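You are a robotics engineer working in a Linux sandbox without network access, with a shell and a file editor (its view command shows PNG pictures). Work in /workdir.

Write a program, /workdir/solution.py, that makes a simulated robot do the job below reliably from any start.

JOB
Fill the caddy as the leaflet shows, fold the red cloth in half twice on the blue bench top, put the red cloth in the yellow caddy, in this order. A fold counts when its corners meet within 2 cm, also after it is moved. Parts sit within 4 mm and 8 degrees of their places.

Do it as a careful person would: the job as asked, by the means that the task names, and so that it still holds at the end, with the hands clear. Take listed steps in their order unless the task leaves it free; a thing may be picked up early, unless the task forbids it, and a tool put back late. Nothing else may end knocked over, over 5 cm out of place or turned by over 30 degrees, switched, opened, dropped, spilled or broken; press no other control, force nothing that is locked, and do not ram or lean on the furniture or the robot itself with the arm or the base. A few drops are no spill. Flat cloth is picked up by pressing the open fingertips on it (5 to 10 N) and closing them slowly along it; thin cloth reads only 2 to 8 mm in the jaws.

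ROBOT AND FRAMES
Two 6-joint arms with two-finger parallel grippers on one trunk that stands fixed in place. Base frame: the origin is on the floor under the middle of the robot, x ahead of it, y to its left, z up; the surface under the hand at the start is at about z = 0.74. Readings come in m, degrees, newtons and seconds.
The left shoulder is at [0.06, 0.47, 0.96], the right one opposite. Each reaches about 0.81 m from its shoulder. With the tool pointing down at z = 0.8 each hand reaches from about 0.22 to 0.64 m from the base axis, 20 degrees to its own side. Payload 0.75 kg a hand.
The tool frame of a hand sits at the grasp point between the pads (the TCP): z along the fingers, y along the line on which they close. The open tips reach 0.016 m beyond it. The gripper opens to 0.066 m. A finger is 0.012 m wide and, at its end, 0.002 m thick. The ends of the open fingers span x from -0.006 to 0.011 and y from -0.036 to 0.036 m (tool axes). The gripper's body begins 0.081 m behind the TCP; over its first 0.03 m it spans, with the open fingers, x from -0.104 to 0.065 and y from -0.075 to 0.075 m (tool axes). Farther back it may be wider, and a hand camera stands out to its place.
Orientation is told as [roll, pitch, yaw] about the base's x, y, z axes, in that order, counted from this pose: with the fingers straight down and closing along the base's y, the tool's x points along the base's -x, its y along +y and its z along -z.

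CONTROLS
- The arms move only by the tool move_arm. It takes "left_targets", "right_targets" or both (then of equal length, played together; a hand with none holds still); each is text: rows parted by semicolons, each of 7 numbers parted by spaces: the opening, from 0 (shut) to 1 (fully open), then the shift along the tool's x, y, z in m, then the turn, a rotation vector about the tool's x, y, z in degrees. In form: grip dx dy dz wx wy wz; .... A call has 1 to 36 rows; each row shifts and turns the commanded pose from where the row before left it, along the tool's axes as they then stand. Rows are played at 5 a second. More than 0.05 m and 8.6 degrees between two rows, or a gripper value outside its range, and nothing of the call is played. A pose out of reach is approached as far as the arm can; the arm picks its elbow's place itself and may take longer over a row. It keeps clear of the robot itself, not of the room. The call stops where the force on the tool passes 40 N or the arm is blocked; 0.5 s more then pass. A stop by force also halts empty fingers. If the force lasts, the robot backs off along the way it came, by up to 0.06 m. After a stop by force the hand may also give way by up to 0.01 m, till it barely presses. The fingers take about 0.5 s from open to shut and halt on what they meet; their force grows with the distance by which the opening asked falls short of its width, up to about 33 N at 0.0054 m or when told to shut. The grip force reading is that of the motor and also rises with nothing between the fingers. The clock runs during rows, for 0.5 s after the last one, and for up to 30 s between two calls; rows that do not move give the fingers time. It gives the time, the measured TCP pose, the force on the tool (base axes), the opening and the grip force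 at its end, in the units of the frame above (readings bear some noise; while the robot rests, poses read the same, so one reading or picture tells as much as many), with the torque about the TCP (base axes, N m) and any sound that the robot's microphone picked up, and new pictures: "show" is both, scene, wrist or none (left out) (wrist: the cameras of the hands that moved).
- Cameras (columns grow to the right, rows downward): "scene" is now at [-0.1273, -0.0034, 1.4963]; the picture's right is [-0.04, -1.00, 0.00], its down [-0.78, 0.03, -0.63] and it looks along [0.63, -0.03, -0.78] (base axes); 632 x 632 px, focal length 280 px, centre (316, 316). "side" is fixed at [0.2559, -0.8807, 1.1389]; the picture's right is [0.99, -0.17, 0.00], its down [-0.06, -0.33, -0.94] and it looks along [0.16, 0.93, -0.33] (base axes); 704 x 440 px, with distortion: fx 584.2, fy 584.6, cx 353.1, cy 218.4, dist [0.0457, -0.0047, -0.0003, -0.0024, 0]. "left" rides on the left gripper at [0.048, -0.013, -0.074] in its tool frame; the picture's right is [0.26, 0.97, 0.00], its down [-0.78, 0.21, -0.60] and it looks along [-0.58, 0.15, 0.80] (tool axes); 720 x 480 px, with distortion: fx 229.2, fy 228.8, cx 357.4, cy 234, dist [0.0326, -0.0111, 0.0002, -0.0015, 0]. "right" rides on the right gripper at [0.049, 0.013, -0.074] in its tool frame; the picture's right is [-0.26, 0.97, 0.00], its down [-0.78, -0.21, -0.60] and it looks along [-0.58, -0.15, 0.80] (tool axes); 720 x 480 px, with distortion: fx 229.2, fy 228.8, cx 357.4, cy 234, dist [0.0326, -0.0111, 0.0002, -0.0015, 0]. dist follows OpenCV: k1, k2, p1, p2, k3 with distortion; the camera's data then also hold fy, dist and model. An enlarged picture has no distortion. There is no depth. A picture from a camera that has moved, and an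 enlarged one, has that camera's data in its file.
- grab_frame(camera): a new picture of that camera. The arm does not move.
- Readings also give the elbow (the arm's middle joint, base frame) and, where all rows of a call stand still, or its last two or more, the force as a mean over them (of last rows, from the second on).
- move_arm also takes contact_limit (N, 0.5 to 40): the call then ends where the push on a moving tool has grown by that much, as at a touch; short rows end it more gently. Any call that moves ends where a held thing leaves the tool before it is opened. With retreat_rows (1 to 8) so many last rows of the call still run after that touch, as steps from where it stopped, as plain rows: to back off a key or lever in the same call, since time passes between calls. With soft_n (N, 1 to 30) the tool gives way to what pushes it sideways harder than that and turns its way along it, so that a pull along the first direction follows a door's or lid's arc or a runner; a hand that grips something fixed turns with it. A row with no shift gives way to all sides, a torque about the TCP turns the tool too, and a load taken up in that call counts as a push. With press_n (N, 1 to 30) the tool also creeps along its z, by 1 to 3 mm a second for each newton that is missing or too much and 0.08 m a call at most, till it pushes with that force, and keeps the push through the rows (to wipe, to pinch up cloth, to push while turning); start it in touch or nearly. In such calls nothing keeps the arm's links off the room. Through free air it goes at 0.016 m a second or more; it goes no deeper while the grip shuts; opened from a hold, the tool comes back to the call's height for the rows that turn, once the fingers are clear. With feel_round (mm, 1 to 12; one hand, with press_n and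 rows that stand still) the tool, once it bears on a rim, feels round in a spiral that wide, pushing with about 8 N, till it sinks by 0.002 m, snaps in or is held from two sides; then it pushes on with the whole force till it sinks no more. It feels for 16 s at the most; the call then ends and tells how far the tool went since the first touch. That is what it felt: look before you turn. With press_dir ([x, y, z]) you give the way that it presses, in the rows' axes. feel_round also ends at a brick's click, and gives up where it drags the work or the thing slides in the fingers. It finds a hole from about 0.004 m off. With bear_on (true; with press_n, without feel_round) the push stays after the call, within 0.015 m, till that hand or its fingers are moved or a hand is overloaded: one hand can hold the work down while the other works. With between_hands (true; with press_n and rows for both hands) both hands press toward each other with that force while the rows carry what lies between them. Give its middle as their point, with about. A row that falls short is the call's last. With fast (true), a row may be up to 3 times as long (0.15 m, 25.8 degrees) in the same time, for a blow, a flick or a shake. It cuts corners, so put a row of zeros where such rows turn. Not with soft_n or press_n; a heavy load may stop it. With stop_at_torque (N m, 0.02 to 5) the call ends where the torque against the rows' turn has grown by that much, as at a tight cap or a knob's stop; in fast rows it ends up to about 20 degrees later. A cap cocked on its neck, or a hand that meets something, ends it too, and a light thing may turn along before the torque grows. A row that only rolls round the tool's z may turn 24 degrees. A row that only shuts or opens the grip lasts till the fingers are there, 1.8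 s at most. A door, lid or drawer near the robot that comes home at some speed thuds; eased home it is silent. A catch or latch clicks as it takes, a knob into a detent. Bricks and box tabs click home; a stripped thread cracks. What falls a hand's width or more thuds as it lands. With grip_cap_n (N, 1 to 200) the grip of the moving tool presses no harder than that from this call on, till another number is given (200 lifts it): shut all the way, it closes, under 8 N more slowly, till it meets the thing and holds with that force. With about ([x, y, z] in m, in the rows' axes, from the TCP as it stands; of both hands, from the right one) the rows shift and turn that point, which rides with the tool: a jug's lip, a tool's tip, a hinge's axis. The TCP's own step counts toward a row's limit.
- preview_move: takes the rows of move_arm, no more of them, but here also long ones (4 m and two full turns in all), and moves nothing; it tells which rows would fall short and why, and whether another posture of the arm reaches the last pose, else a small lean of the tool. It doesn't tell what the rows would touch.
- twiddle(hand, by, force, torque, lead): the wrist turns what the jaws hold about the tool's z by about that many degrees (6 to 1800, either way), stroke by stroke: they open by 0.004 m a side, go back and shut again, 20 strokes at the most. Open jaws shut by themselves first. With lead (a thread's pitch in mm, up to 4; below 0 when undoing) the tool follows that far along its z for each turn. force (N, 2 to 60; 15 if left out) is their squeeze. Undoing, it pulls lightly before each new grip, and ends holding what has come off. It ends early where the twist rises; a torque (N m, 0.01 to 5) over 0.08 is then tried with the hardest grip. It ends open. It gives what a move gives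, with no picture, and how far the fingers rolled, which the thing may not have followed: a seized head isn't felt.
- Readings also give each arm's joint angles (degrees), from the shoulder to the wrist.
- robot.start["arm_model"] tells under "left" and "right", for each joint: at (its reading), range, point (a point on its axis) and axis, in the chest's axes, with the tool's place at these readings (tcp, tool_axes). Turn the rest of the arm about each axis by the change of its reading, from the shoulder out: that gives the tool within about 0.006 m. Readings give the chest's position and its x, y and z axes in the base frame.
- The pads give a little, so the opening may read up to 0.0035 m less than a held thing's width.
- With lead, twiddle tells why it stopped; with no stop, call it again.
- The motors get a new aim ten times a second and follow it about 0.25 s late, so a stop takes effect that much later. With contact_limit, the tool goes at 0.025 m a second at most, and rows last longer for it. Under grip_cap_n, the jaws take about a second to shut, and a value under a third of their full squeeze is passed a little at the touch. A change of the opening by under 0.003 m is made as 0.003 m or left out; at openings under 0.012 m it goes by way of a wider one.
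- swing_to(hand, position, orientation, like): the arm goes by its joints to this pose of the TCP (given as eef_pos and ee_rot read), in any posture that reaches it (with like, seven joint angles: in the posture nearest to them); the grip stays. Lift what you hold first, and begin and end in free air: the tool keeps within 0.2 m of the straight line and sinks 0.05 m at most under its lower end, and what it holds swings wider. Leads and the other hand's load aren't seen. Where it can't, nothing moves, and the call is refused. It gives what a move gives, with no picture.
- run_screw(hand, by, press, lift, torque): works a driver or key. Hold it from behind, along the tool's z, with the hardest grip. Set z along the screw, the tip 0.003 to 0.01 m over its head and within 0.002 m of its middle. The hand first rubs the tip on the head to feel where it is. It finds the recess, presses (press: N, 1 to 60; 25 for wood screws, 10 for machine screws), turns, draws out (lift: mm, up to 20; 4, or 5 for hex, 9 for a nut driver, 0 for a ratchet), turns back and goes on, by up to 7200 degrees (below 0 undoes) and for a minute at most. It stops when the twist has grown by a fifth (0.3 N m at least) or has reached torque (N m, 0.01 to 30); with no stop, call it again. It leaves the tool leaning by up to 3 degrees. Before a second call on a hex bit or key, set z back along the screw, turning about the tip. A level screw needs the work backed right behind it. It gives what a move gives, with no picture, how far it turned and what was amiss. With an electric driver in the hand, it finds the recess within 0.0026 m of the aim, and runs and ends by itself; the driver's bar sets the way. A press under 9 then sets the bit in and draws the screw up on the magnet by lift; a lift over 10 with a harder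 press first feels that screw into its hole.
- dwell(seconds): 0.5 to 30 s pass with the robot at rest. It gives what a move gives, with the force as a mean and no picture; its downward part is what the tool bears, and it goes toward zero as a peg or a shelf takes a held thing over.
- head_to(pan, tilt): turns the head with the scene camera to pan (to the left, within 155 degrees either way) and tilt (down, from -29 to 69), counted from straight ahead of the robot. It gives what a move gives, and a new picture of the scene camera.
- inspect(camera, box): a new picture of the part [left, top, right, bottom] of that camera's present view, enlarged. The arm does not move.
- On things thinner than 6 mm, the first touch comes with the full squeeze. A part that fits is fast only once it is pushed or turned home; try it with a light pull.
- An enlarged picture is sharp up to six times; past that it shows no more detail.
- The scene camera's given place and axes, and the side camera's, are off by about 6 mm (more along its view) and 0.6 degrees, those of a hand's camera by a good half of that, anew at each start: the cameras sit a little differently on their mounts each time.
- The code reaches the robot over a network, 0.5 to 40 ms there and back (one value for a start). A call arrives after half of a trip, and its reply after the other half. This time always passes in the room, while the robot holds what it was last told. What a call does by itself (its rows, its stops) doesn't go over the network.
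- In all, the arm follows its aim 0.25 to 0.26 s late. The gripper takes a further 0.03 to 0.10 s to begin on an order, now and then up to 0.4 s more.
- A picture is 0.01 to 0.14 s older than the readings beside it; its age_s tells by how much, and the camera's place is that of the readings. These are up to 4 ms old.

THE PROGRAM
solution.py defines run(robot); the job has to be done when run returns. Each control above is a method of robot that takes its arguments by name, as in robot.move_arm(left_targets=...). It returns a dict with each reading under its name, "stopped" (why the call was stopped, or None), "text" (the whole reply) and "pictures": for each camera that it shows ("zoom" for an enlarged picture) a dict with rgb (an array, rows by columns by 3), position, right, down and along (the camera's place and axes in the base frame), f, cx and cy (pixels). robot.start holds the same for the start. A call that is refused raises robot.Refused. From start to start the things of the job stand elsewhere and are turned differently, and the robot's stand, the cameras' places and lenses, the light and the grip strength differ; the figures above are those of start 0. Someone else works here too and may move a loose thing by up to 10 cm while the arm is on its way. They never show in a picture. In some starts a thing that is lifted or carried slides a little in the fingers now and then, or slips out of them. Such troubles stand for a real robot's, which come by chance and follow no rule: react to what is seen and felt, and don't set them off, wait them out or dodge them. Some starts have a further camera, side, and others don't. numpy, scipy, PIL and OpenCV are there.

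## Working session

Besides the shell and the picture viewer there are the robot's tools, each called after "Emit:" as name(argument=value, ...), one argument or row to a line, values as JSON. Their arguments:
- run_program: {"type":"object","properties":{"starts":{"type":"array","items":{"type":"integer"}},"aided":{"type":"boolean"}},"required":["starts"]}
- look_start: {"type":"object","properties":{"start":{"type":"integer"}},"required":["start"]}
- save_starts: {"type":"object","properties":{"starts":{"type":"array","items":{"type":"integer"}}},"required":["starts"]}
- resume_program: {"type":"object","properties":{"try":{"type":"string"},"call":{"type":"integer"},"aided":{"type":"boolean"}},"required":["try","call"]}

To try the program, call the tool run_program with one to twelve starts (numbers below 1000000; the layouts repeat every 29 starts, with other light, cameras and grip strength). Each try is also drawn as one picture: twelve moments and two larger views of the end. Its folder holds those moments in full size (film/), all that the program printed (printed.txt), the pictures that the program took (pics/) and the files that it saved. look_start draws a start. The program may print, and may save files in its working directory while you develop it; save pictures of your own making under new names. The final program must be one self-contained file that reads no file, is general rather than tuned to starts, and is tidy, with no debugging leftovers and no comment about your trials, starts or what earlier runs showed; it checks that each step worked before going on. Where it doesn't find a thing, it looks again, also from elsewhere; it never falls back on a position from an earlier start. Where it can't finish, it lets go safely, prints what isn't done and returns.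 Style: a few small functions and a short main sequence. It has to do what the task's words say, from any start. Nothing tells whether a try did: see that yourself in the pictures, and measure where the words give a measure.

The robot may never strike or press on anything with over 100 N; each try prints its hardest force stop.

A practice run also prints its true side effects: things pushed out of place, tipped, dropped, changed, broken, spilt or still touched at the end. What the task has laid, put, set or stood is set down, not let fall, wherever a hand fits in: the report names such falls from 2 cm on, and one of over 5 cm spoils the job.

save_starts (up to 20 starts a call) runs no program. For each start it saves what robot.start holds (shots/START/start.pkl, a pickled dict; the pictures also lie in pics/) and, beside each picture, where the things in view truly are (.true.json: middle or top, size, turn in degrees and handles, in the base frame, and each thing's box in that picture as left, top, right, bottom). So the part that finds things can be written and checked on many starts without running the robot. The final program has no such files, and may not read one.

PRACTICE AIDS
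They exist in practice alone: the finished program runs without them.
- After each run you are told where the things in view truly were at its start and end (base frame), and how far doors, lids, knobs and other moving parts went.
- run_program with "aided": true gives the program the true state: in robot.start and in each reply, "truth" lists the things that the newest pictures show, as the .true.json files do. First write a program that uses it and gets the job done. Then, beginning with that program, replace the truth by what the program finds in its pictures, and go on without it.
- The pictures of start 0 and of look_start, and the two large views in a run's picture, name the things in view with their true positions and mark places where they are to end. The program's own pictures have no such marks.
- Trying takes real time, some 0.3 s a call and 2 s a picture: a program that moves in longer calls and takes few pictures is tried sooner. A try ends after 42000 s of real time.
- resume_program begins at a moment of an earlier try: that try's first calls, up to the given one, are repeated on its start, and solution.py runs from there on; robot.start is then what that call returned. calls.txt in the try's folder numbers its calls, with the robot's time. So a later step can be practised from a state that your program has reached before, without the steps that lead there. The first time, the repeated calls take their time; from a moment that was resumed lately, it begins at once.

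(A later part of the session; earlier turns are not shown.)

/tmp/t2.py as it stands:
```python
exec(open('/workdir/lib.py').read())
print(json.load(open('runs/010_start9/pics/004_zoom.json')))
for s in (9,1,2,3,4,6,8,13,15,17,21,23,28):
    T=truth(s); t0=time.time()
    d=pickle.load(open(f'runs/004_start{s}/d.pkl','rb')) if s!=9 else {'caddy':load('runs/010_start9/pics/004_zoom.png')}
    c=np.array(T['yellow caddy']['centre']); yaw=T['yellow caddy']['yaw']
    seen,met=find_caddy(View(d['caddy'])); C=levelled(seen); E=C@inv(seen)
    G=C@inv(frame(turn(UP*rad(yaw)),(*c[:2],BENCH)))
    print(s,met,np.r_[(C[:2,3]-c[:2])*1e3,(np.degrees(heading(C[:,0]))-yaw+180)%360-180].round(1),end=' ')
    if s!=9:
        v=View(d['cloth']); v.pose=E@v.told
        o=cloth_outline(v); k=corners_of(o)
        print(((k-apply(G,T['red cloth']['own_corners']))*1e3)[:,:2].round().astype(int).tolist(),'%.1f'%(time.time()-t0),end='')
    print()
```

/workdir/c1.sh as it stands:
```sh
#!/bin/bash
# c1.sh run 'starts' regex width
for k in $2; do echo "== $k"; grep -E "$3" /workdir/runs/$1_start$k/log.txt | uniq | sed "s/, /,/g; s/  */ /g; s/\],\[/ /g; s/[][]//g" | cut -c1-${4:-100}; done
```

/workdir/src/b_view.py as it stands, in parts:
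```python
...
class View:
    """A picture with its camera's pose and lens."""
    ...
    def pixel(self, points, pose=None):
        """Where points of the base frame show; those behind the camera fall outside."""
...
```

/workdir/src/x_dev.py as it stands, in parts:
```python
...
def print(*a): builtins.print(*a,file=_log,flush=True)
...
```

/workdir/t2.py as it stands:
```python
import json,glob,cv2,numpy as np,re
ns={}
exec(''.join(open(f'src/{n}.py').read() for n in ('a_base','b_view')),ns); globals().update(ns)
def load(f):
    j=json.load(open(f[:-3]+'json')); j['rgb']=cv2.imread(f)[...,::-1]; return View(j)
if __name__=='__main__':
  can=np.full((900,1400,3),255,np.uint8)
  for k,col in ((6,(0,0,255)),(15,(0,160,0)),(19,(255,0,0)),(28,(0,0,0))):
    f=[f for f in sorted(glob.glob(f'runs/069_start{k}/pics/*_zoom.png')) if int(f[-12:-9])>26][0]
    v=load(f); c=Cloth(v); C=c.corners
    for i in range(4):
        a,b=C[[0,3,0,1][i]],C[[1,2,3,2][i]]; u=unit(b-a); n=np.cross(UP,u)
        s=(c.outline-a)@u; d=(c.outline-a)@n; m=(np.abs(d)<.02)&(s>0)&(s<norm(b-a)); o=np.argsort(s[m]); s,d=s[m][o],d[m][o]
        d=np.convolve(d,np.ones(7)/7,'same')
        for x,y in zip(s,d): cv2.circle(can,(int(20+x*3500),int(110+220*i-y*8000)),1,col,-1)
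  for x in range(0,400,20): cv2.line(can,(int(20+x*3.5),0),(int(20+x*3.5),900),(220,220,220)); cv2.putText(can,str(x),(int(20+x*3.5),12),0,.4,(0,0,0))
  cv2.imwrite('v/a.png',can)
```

```bash
cd /workdir; for k in 12 19 23 28 6 16; do echo == $k; tail -22 runs/084_start$k/log.txt | grep -E '^(sight|under|STOP|    (arm|self|hover|take)|TEXT)' | cut -c1-170; tail -3 runs/084_start$k/calls.txt | tr '\n' ';'; echo; done; python3 - <<'EOF'
import cv2,numpy as np,glob
ims=[]
for k in (19,28,6,16):
    f=sorted(glob.glob(f'/workdir/runs/084_start{k}/film/*.png'))[-1]; im=cv2.imread(f); print(f,im.shape); ims.append(cv2.resize(im,(800,int(800*im.shape[0]/im.shape[1]))))
cv2.imwrite('/workdir/v/a.png',np.vstack([np.hstack(ims[:2]),np.hstack(ims[2:])]))
EOF
```

```text
== 12
sight left 82 131 [-0.1  0.7 -6.9 -0.2 -0.   0. ]
sight left 76 132 [-1.2  0.6 -3.9 -0.2  0.3 -0.3]
sight left 79 132 [ 1.3 -3.6 -7.5 -0.6  0.1 -0.5]
STOP 118.4 stopped in row 7 (left hand): the arm was blocked; the commanded pose is now the measured one
TEXT 118.4 the left forearm leant on something, up to 20 N
95 116.5 s move_arm;96 116.5 s grab_frame;97 118.4 s move_arm;
== 19
sight left 86 138 [ 2.8  1.6 -5.6 -0.4  0.  -0. ]
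sight left 69 128 [ 1.5  4.  -6.9 -0.2  0.  -0.4]
sight left 82 128 [ 1.5 -6.2 -7.8 -0.9  0.2 -0.6]
STOP 103.4 stopped in row 7 (left hand): the arm was blocked; the commanded pose is now the measured one
TEXT 103.4 the left forearm leant on something, up to 20 N
77 101.1 s move_arm;78 101.1 s grab_frame;79 103.4 s move_arm;
== 23
sight left 70 127 [-1.   4.6 -7.8  0.3  0.2 -0.2]
TEXT 117.1 the left forearm leant on something, up to 5 N
sight left 72 127 [ 2.7 -3.1 -4.5 -0.1  0.1 -0.6]
STOP 118.9 stopped in row 6 (left hand): the arm was blocked; the commanded pose is now the measured one
TEXT 118.9 the left forearm leant on something, up to 32 N
92 117.1 s move_arm;93 117.1 s grab_frame;94 118.9 s move_arm;
== 28
sight left 85 139 [ 3.   0.9 -2.4 -0.1  0.   0.1]
sight left 69 131 [ 3.7  4.5 -5.9 -0.1 -0.2 -0.4]
sight left 70 131 [ 0.4 -6.5 -7.4 -0.7 -0.  -0.3]
STOP 104.4 stopped in row 7 (left hand): the arm was blocked; the commanded pose is now the measured one
TEXT 104.4 the left forearm leant on something, up to 25 N
79 102.3 s move_arm;80 102.3 s grab_frame;81 104.4 s move_arm;
== 6
sight left 61 124 [-1.4 -0.4  8.5  0.   0.1  0.2]
sight left 55 113 [ 2.9  2.8 -0.1  0.2  0.   0.2]
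STOP 175.2 stopped in row 1 (left hand): the force on the tool passed its limit at 40 N (the readings are from after the stop); the commanded pose is now the measured one
    self.move(goal)
142 173.2 s move_arm;143 174.0 s move_arm;144 175.2 s move_arm;
== 16
sight left 49 124 [-4.6  7.9 11.3  0.2  0.1  0.4]
sight left 58 112 [-0.4 -5.8 -6.1  0.1  0.7  0. ]
under l t 197.9 [0.368 0.626 0.749] [-1.   4.1 -0.1  0.7 -0.3  0.2] F [-5.3, 27.1, -4.4] gap 0.0661 0.4
STOP 199.0 stopped in row 3 (left hand): the force on the tool passed its limit at 48 N (the readings are from after the stop); the commanded pose is now the measured one
    take_by_faces(arm, cloth, packet @ tip_pose((0.03, -0.024, 0), rad(45), 0, -rad(45)), packet[:3, :3] @ along(rad(160)) * 0.055)
    arm.cell.play({arm: list(zip(aims, openings / 0.066))})
161 197.2 s move_arm;162 197.9 s move_arm;163 199.0 s move_arm;
/workdir/runs/084_start19/film/11_103s.png (400, 640, 3)
/workdir/runs/084_start28/film/11_104s.png (400, 640, 3)
/workdir/runs/084_start6/film/11_175s.png (400, 640, 3)
/workdir/runs/084_start16/film/11_199s.png (400, 640, 3)
```

View /workdir/v/a.png

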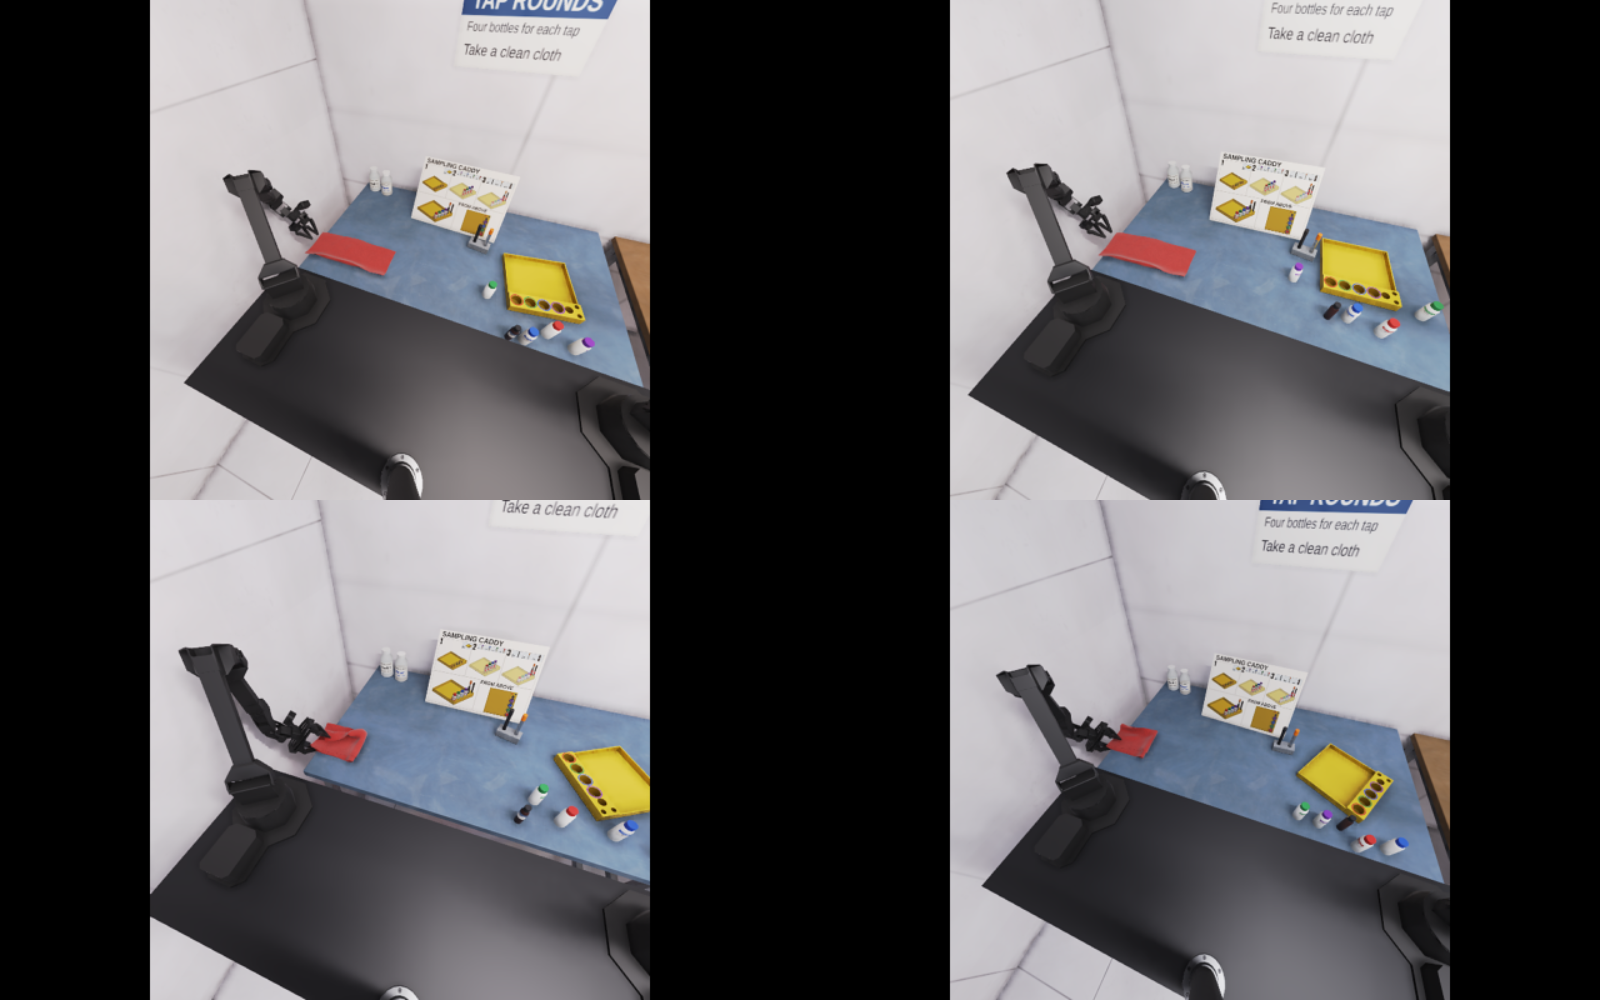

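```bash
cd /workdir; cat > t25.py <<'EOF'
from t2 import *
import pickle,types
def unpack(d):
    v=View.__new__(View); v.rgb=cv2.imdecode(d['rgb'],1).astype(np.float32); v.pose=v.told=d['pose']; v.focal,v.centre,v.dist=d['focal'],d['centre'],d['dist']; return v
def items(pat,name='pinch'):
    for f in sorted(glob.glob(f'runs/{pat}/{name}.pkl')):
        h=open(f,'rb')
        while True:
            try: yield f.split('/')[1],pickle.load(h)
            except EOFError: break
if __name__=='__main__':
    ims=[]
    for n,d in items('084_*'):
        v=unpack(d['after']); im=v.rgb[...,::-1].astype(np.uint8).copy()
        for p in v.pixel(np.array(d['tips'])): cv2.circle(im,tuple(int(x) for x in p),3,(0,255,0),-1)
        im=cv2.resize(im,(460,460),interpolation=cv2.INTER_AREA); cv2.putText(im,n,(5,18),0,.6,(0,255,255),2); ims.append(im)
    cv2.imwrite('v/a.png',np.vstack([np.hstack(ims[:4]),np.hstack(ims[4:8])]))
EOF
python3 t25.py; ./c1.sh 084 "6 16 22" '^(  tool|under|shut|laid|switch)' 130
```

```text
== 6
under l t 108.8 0.39 0.526 0.75  0.3 0.3 1.4 0. 0.3 0.1 F -3.1,-0.9,-7.2 gap 0.0659 0.0
shut l t 112.7 0.393 0.543 0.76   4.1 -0.4 0.9 -0.1 -0.5 -0.2 F 2.3,0.9,-0.2 gap 0.0024 28.2
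 tool -41,14,-27 -47,-241,253 -52,-248,259 -47,10,-17 0.0024 28.2
switch  0.4 5.5 0.6 -0.2 -0.3 0.2
laid l t 120.5 0.408 0.189 0.766  0.1 -0.1 -0.8 0.1 -0. 0.1 F -13.1,15.5,4.2 gap 0.0024 28.3
 tool -44,-8,-28 -46,-22,-3 -51,-28,-11 -48,-12,-17 0.0024 28.3
== 16
under l t 132.7 0.385 0.618 0.749 -0.1 -0.1 0.2 0.1 -0.2 0.1 F 8.4,6.2,-7.6 gap 0.0658 0.1
shut l t 136.5 0.387 0.637 0.762  1.2 1.9 2.8 -0. 0.1 0.1 F -6.6,-7.4,3.4 gap 0.0024 27.5
 tool -39,3,-25 -32,-239,253 -51,-245,259 -47,5,-22 0.0024 27.5
switch  6.6 4.4 0.5 -0.3 -0.3 0. 
laid l t 145.3 0.39 0.284 0.766 -0. 0.9 -0.9 0.3 0.1 -0.2 F 3.6,-4.3,2.9 gap 0.0024 28.0
 tool -35,-11,-41 -30,-22,-3 -48,-28,-9 -44,-20,-37 0.0024 28.0
under l t 197.9 0.368 0.626 0.749 -1. 4.1 -0.1 0.7 -0.3 0.2 F -5.3,27.1,-4.4 gap 0.0661 0.4
== 22
under l t 137.4 0.394 0.628 0.75  -0.4 -1.6 1.7 0. 0.1 -0.2 F 1.6,1.6,2.2 gap 0.066 0.1
shut l t 141.2 0.395 0.649 0.76   0.1 1.9 1.3 -0.2 0.4 0.2 F -6.0,-5.5,4.8 gap 0.0025 30.1
 tool -43,6,-22 -57,-246,258 -59,-254,265 -48,4,-13 0.0025 30.1
switch  1. 3.3 0.4 -0.1 -0.1 0.1
laid l t 150.5 0.401 0.288 0.767  1.2 -1.1 0.1 0. -0.1 -0.1 F -0.6,2.0,-6.1 gap 0.0022 30.2
 tool -41,-1,-26 -53,-23,-2 -54,-30,-11 -45,-10,-16 0.0022 30.2
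under l t 199.0 0.375 0.635 0.748 -0.3 1.2 -1. 0. 0.1 0.1 F -4.5,-5.4,5.2 gap 0.066 0.0
shut l t 203.3 0.361 0.644 0.759 -1.4 -2. 0.2 -1. 0. 0.5 F 3.8,5.2,-2.9 gap 0.0042 30.0
 tool -1,-10,-31 12,-3,-26 5,-5,-33 -1,-7,-26 0.0042 30.0
 tool 1,-11,-32 15,-4,-28 8,-5,-34 2,-7,-27 0.004 30.0
laid l t 218.9 0.363 0.217 0.793  11.7 -14.2 25.5 0. -0.6 -0.  F 1.2,-1.2,4.3 gap 0.004 29.9
```

View /workdir/v/a.png

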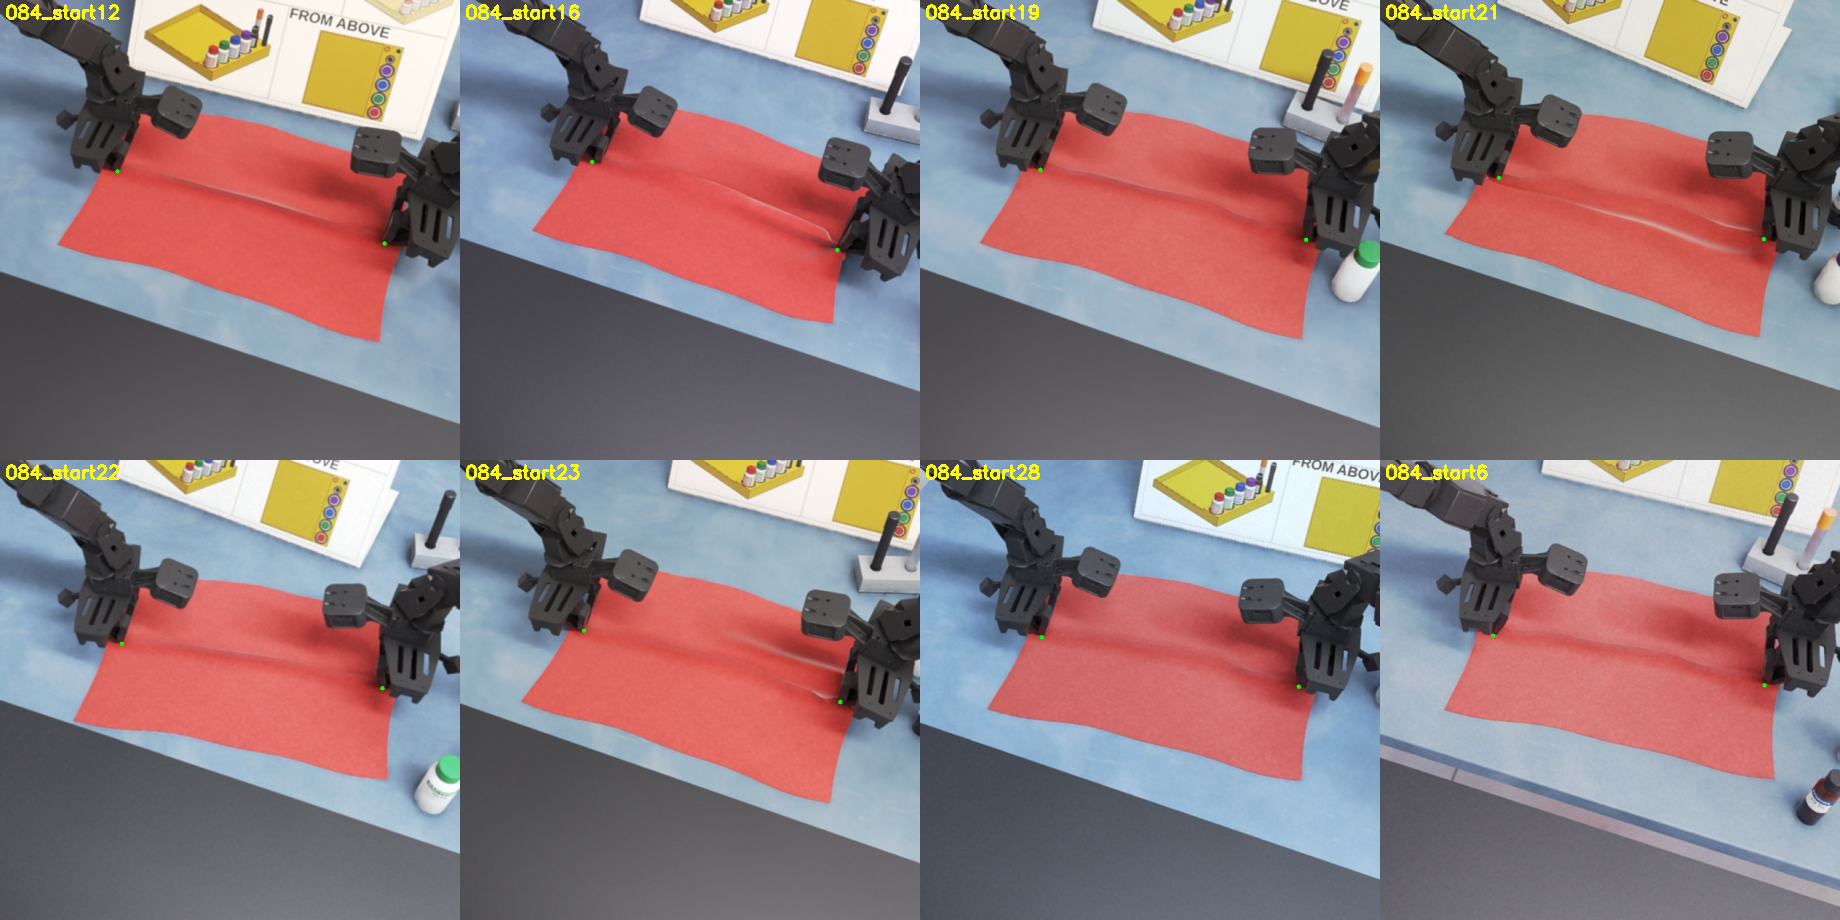

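```bash
cd /workdir && wc -l src/*.py | tail -60 && cat mk.sh && cat src/a_base.py src/b_view.py
```

```text
   113 src/a_base.py
   123 src/b_item.py
   219 src/b_view.py
   365 src/c_arm.py
   285 src/d_fill.py
    24 src/e1.py
    11 src/e10.py
     6 src/e11.py
    12 src/e12.py
     7 src/e13.py
    14 src/e14.py
    15 src/e15.py
    23 src/e16.py
     5 src/e17.py
     5 src/e18.py
    35 src/e19.py
    23 src/e2.py
    23 src/e20.py
     6 src/e21.py
     6 src/e22.py
     6 src/e23.py
     6 src/e24.py
    29 src/e3.py
    22 src/e4.py
    41 src/e5.py
    40 src/e6.py
    16 src/e7.py
    20 src/e8.py
    32 src/e9.py
   100 src/e_haul.py
   279 src/f_fold.py
     7 src/g1.py
     7 src/g2.py
    13 src/h1.py
    43 src/h2.py
    35 src/h3.py
    30 src/h4.py
    14 src/h5.py
    29 src/p_cloth.py
    52 src/q_cloth.py
     4 src/r1.py
     4 src/r2.py
     6 src/r3.py
     5 src/r4.py
    40 src/s_cloth.py
   117 src/t_cloth.py
    43 src/u_cloth.py
    31 src/v_cloth.py
    73 src/vis0.py
    82 src/w_cloth.py
   162 src/x_cloth.py
    62 src/x_dev.py
    45 src/x_dev2.py
    63 src/xlib.py
    53 src/y_cloth.py
    54 src/z_cloth.py
  2985 total
#!/bin/bash
cd /workdir; cat src/a_base.py src/b_view.py src/b_item.py src/c_arm.py $(for f in "$@"; do echo src/$f.py; done) > solution.py; python3 -m py_compile solution.py; date
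"""Fill the sampling caddy, fold the cloth twice and lay it in the caddy.

Poses are 4 x 4 matrices in the base frame; lengths are in metres.
"""
import collections
import contextlib
import itertools
import re

import cv2
import numpy as np
from scipy.spatial.transform import Rotation

inv, norm, rad = np.linalg.inv, np.linalg.norm, np.radians
UP = np.array([0.0, 0.0, 1.0])
DOWN = np.diag([-1.0, 1.0, -1.0])   # the tool's axes with the fingers straight down
TIP = np.array([[1, 0, 0, 0.0025], [0, 1, 0, 0], [0, 0, 1, 0.016], [0, 0, 0, 1]])   # between the fingertips
BENCH = 0.74
RIM = 0.034                         # height of the caddy's block of holes
WALL = 0.0255                       # height of the caddy's walls
FLOOR = 0.005                       # height of the caddy's floor
HOLES = {                           # x, y and radius in the caddy's frame, as the leaflet shows
    "red": (0.1, -0.099, 0.0185), "green": (0.1, -0.052, 0.0185),
    "blue": (0.1, -0.005, 0.0185), "purple": (0.1, 0.042, 0.0185),
    "spirit": (0.1, 0.079, 0.0134), "thermometer": (0.0825, 0.109, 0.0077),
    "marker": (0.1175, 0.109, 0.0077)}


class Trouble(Exception):
    """A step did not work."""


# ---------------------------------------------------------------- geometry

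def turn(vector):
    return Rotation.from_rotvec(vector).as_matrix()


def frame(axes=np.eye(3), origin=(0, 0, 0)):
    pose = np.eye(4)
    pose[:3, :3], pose[:3, 3] = axes, origin
    return pose


def nudge(step):
    """The pose of a shift and a rotation vector."""
    return frame(turn(step[3:6]), step[:3])


def twist(pose):
    return np.r_[pose[:3, 3], Rotation.from_matrix(pose[:3, :3]).as_rotvec()]


def apply(pose, points):
    return np.asarray(points) @ pose[:3, :3].T + pose[:3, 3]


def apply_each(poses, edges):
    return np.einsum("kij,snj->skni", poses[:, :3, :3], edges) + poses[:, None, :3, 3]


def shifted(pose, by):
    return frame(pose[:3, :3], pose[:3, 3] + by)


def gap(start, goal):
    """Shift and rotation vector from one pose to another, in base axes."""
    return np.r_[(goal - start)[:3, 3], twist(goal @ inv(start))[3:]]


def blend(start, goal, share):
    step = gap(start, goal) * share
    return frame(turn(step[3:]) @ start[:3, :3], start[:3, 3] + step[:3])


def unit(vector):
    return vector / (norm(vector, axis=-1, keepdims=True) + 1e-12)


def heading(vector):
    return np.arctan2(vector[1], vector[0])


def along(angle):
    return np.array([np.cos(angle), np.sin(angle), 0.0])


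def tool_pose(point, yaw, tilt=0.0):
    """The fingers lean from straight down toward `yaw` and close level, across it."""
    return frame(turn(UP * yaw) @ turn([0, -tilt, 0]) @ DOWN, point)


def tip_pose(point, yaw, tilt=0.0, roll=0.0):
    """The same with the fingertips at the point, and rolled about the level line along `yaw`."""
    return frame(turn(along(yaw) * roll) @ tool_pose(point, yaw, tilt)[:3, :3], point) @ inv(TIP)


def leaned(pose, spin):
    """A tool's pose turned about its fingertips."""
    tips = pose @ TIP
    return frame(turn(spin) @ tips[:3, :3], tips[:3, 3]) @ inv(TIP)


def on_bench(point, yaw=0.0):
    return frame(turn(UP * yaw), (point[0], point[1], BENCH))


def slopes(function, at):
    """The value of a function and its Jacobian."""
    value = function(at)
    return value, np.stack([(function(at + 1e-5 * e) - value) / 1e-5 for e in np.eye(len(at))], 1)


# ---------------------------------------------------------------- pictures

class View:
    """A picture with its camera's pose and lens."""

    def __init__(self, picture):
        axes = np.c_[picture["right"], picture["down"], picture["along"]]
        self.rgb = cv2.GaussianBlur(picture["rgb"].astype(np.float32), (0, 0), 0.8)
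        self.told = frame(Rotation.from_matrix(axes).as_matrix(), picture["position"])
        self.pose = self.told
        self.focal = np.array([picture["f"], picture.get("fy", picture["f"])])
        self.centre = np.array([picture["cx"], picture["cy"]]) - 0.5
        self.dist = np.array(picture.get("dist", np.zeros(5)), float)

    def pixel(self, points, pose=None):
        """Where points of the base frame show; those behind the camera fall outside."""
        local = apply(inv(self.pose if pose is None else pose), points)
        x, y = (np.clip(local[..., i] / np.maximum(local[..., 2], 1e-4), -2.2, 2.2) for i in (0, 1))
        k1, k2, p1, p2, k3 = self.dist
        r = np.minimum(x * x + y * y, 4)
        return self.centre + self.focal * np.stack(
            [x * k + 2 * p1 * x * y + p2 * (r + 2 * x * x), y * k + p1 * (r + 2 * y * y) + 2 * p2 * x * y], -1)

    def on_plane(self, pixels, height):
        """The points at a given height that show at pixels of an undistorted picture."""
        flat = (pixels - self.centre) / self.focal
        rays = np.insert(flat, 2, 1, axis=-1) @ self.pose[:3, :3].T
        return self.pose[:3, 3] + rays * (height - self.pose[2, 3]) / rays[..., 2:]

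    def outline(self, mask, height):
        """The outline of the mask's largest patch, taken to lie at a given height."""
        mask = cv2.morphologyEx(mask.astype(np.uint8), cv2.MORPH_CLOSE, np.ones((3, 3)))
        patches = cv2.findContours(mask, cv2.RETR_EXTERNAL, cv2.CHAIN_APPROX_NONE)[0]
        if not patches:
            raise Trouble("nothing of that colour is in view")
        return self.on_plane(max(patches, key=cv2.contourArea)[:, 0], height)

    def box(self, points):
        """The part of the picture that holds the points."""
        pixels, size = self.pixel(points), np.array(self.rgb.shape[1::-1])
        low, high = np.clip(pixels.min(0), 0, size), np.clip(pixels.max(0), 0, size)
        half = size / 2 * np.clip(((high - low) / size).max(), 1 / 6, 1)
        middle = np.clip((low + high) / 2, half, size - half)
        return [int(round(v)) for v in np.r_[middle - half, middle + half]]


def sample(image, pixels):
    pixels = pixels.astype(np.float32)
    return cv2.remap(image, pixels[..., 0], pixels[..., 1], cv2.INTER_LINEAR, borderValue=(np.nan,) * 4)


def yellowness(rgb):
    """From 0.2 to 0.6 on the caddy, about 0 on wood and white, below 0 on the bench."""
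    red, green, blue = np.moveaxis(rgb, -1, 0)
    return (green - blue - np.abs(red - green)) / (rgb.max(-1) + 10)


def middles(ends):
    """Middle and outward normal of short edges given by the pixels of their two ends."""
    return ends.mean(0), unit((ends[1] - ends[0])[..., ::-1] * [-1, 1])


def fit_edges(project, strength, spread, reaches):
    """Fit a model's edges to a picture.

    project(x) gives the edges' ends in pixels, strength(pixels) the step across them along
    rows of pixels; spread is the prior's deviation of x. Gives x, its information matrix and
    which edges were met.
    """
    x, prior = np.zeros(len(spread)), np.diag(1 / np.square(spread))
    for reach in reaches:
        middle, normal = middles(project(x))
        steps = np.arange(-reach - 2, reach + 2.1, 0.5)
        step = np.nan_to_num(strength(middle[:, None] + steps[:, None] * normal[:, None]))
        peaks = (step[:, 1:-1] > 1) & (step[:, 1:-1] >= np.maximum(step[:, :-2], step[:, 2:]))
        steps, seen = steps[2:-2], peaks.any(1)
        best = np.argmax(peaks * (step * np.exp(-0.5 * (steps / reach) ** 2))[:, 1:-1], 1) + 1
        before, peak, after = (step[np.arange(len(step)), best + i] for i in (-1, 0, 1))
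        fine = 0.25 * np.clip((before - after) / np.minimum(before - 2 * peak + after, -1e-6), -2, 2)
        found = middle + (steps[best] + fine)[:, None] * normal
        for scale in reach / np.array([3, 3, 5, 5]):
            miss, slope = slopes(lambda y: ((project(y).mean(0) - found) * normal).sum(1), x)
            weight = seen / (2 * scale * (1 + (miss / scale) ** 2)) ** 2
            information = slope.T @ (slope * weight[:, None])
            x = x - np.linalg.solve(information + prior, slope.T @ (weight * miss) + prior @ x)
    return x, information, seen & (np.abs(miss) < reaches[-1] / 3)


# ---------------------------------------------------------------- the caddy

def caddy_edges(eye):
    """Short edges on the caddy's outline and round its holes, seen from a point; all in the caddy's frame.

    The yellow lies to their left. Also tells which of them are rims of plain holes.
    """
    corners = [(-0.13, -0.124), (0.07, -0.124), (0.13, -0.124), (0.13, 0.124), (0.07, 0.124), (-0.13, 0.124)]
    edges = []
    for a, b in itertools.pairwise(np.insert(corners + corners[:1], 2, 0, axis=1)):
        height = 0 if np.cross(eye - a, b - a)[2] > 0 else RIM if min(a[0], b[0]) > 0 else WALL
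        shares = np.arange(0.0035, norm(b - a), 0.007)
        edges += [(a + unit(b - a) * share + UP * height, unit(b - a), False) for share in shares]
    for (x, y, radius), angle in itertools.product(HOLES.values(), rad(np.arange(0, 360, 12))):
        plain = radius < 0.015
        edges.append(([x, y, RIM] + along(angle) * (radius if plain else 0.0227), along(angle - np.pi / 2), plain))
    points, ways, plain = map(np.array, zip(*edges))
    return points + 0.0005 * np.array([-1, 1])[:, None, None] * ways, plain


def best_overlap(view, poses):
    """Of many similar poses of the caddy, the one whose edges lie best on the picture's."""
    edges, plain = caddy_edges(apply(inv(poses[len(poses) // 2]), view.pose[:3, 3]))
    score = cv2.GaussianBlur(np.clip(yellowness(view.rgb), 0, 0.2), (0, 0), 2)
    middle, normal = middles(view.pixel(apply_each(poses, edges[:, ~plain])))
    return poses[np.argmax(np.nansum(sample(score, middle - 3 * normal) - sample(score, middle + 3 * normal), 1))]


def fit_caddy(view, caddy, spread=(0.01, 0.04), reaches=(24, 14, 8, 5, 3, 3)):
    """The camera pose from which the caddy looks as it does, its information, and the edges met."""
    edges, plain = caddy_edges(apply(inv(caddy), view.pose[:3, 3]))
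    edges = apply(caddy, edges)

    def strength(pixels):
        rows = sample(view.rgb, pixels)
        wide = np.pad(rows, ((0, 0), (8, 3), (0, 0)), "edge")
        yellow, red = yellowness(wide), wide[..., 0] + 1
        inner = np.minimum(yellow[:, :-15], yellow[:, 5:-10])
        fall = np.where(plain[:, None], 1 - red[:, 15:] / red[:, 5:-10], inner - yellow[:, 15:])
        return norm(rows[:, :-4] - rows[:, 4:], axis=2) / 12 * np.clip(fall / 0.08 - 1, 0, 1) * (inner > 0.06)

    x, information, met = max((fit_edges(lambda x: view.pixel(edges, view.pose @ nudge(x)), strength, np.repeat(spread, 3),
                                         reaches[first:]) for first in range(len(reaches) - 2)), key=lambda fit: fit[2].sum())
    return view.pose @ nudge(x), information, met


def find_caddy(view):
    """Search a scene picture for the caddy: its pose, and how many of its edges were met."""
    outline = view.outline(yellowness(view.rgb) > 0.17, BENCH + 0.015)
    (x, y), _, angle = cv2.minAreaRect(outline[:, :2].astype(np.float32))
    shifts, fits = np.arange(-0.021, 0.022, 0.003), []
    for quarter in (0, 90, 180, 270):
        caddy = best_overlap(view, np.array([
            frame(turn(UP * rad(angle + quarter + off)), (x + dx, y + dy, BENCH))
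            for off in (-3, -1.5, 0, 1.5, 3) for dx in shifts for dy in shifts]))
        pose, _, met = fit_caddy(view, caddy, (0.02, 0.03), (8, 5, 3, 3))
        fits.append((view.pose @ inv(pose) @ caddy, met.sum()))
    return max(fits, key=lambda fit: fit[1])


# ---------------------------------------------------------------- the cloth and the bench

def redness(rgb):
    """About 0.6 on the cloth; below 0.2 on the bench, the caddy and wood."""
    red, green, blue = np.moveaxis(rgb, -1, 0)
    return (red - green - np.abs(green - blue)) / (red + 20)


class Cloth:
    """The cloth as a picture shows it. Its corners go near left, near right, far right, far left."""

    def __init__(self, view):
        self.view, self.outline = view, view.outline(redness(view.rgb) > 0.2, BENCH + 0.002)
        angle = rad((cv2.minAreaRect(self.outline[:, :2].astype(np.float32))[2] + 45) % 90 - 45)
        self.corners = np.array([self.outline[np.argmax(self.outline @ along(angle + way))]
                                 for way in rad([135, 225, 315, 45])])
        self.middle = self.corners.mean(0)
        self.leftward = unit(self.corners[0] - self.corners[1])
        self.ahead = np.cross(self.leftward, UP)
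        self.width = norm(self.corners[0] - self.corners[1])
        self.depth = norm(self.corners[[3, 2]] - self.corners[[0, 1]], axis=1).max()

    def rim(self, point, way):
        """Where the outline is met from a point within it, along a way."""
        offsets = self.outline - point
        ahead = offsets[(np.abs(offsets @ np.cross(UP, way)) < 0.02) & (offsets @ way > 0)] @ way
        if not len(ahead):
            raise Trouble("the cloth is out of shape")
        return point + way * np.median(ahead)

    def near_line(self):
        """The way to the left along the straight middle of the near side."""
        across, onward = ((self.outline - self.corners[1]) @ way for way in (self.leftward, self.ahead))
        side = (np.abs(onward) < 0.025) & (across > 0.02) & (across < self.width - 0.05)
        if side.sum() < 10:
            raise Trouble("the cloth is out of shape")
        return unit(self.leftward + self.ahead * np.polyfit(across[side], onward[side], 1)[0])

    def corner(self, which, later=None):
        """A corner of the box that holds all the layers there, in this picture or a later one."""
        ways, outline = np.array([self.ahead, self.leftward]), (Cloth(later) if later else self).outline
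        ways *= np.sign(ways @ (self.corners[which] - self.middle))[:, None]
        corner = outline[np.argmax(outline @ ways.sum(0))]
        near = outline[norm(outline - corner, axis=1) < 0.04]
        return np.percentile(near @ ways.T, 92, axis=0) @ ways + UP * BENCH

    def fit(self, view):
        """The camera pose from which the outline looks as it does, its information, and the edges met."""
        red, edges = redness(view.rgb), np.stack([self.outline[:-12:8], self.outline[12::8]])

        def strength(pixels):
            rows = sample(red, pixels)
            return (rows[:, :-4] - rows[:, 4:]) / 0.1 * (sample(view.rgb.max(2), pixels)[:, 4:] > 70)

        x, information, met = fit_edges(lambda x: view.pixel(edges, view.pose @ nudge(x)),
                                        strength, np.repeat([0.008, 0.015], 3), (24, 12, 6, 4))
        return view.pose @ nudge(x), information, met


def find_brink(view, xs, ys):
    """Which of the ys is the bench's left edge, where its blue gives way to the pale wall beyond."""
    rgb = sample(view.rgb, view.pixel(np.stack(np.broadcast_arrays(xs[:, None], ys, BENCH), -1)))
    inner, outer = rgb[:, :-8] + 1, rgb[:, 8:] + 1
    steps = np.log(outer[..., 0] / inner[..., 0])
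    fading = np.log(inner[..., 2] / outer[..., 2]) + steps
    steps = np.where((inner[..., 2] > 1.2 * inner[..., 0]) & (inner[..., 2] > 70) & (fading > 0.1), steps, 0)
    score = np.convolve(np.nan_to_num(steps).clip(0).mean(0), np.ones(5) / 5, "same")
    if score.max() < 0.03:
        raise Trouble("the bench's edge isn't in view")
    return ys[4 + score.argmax()]
```

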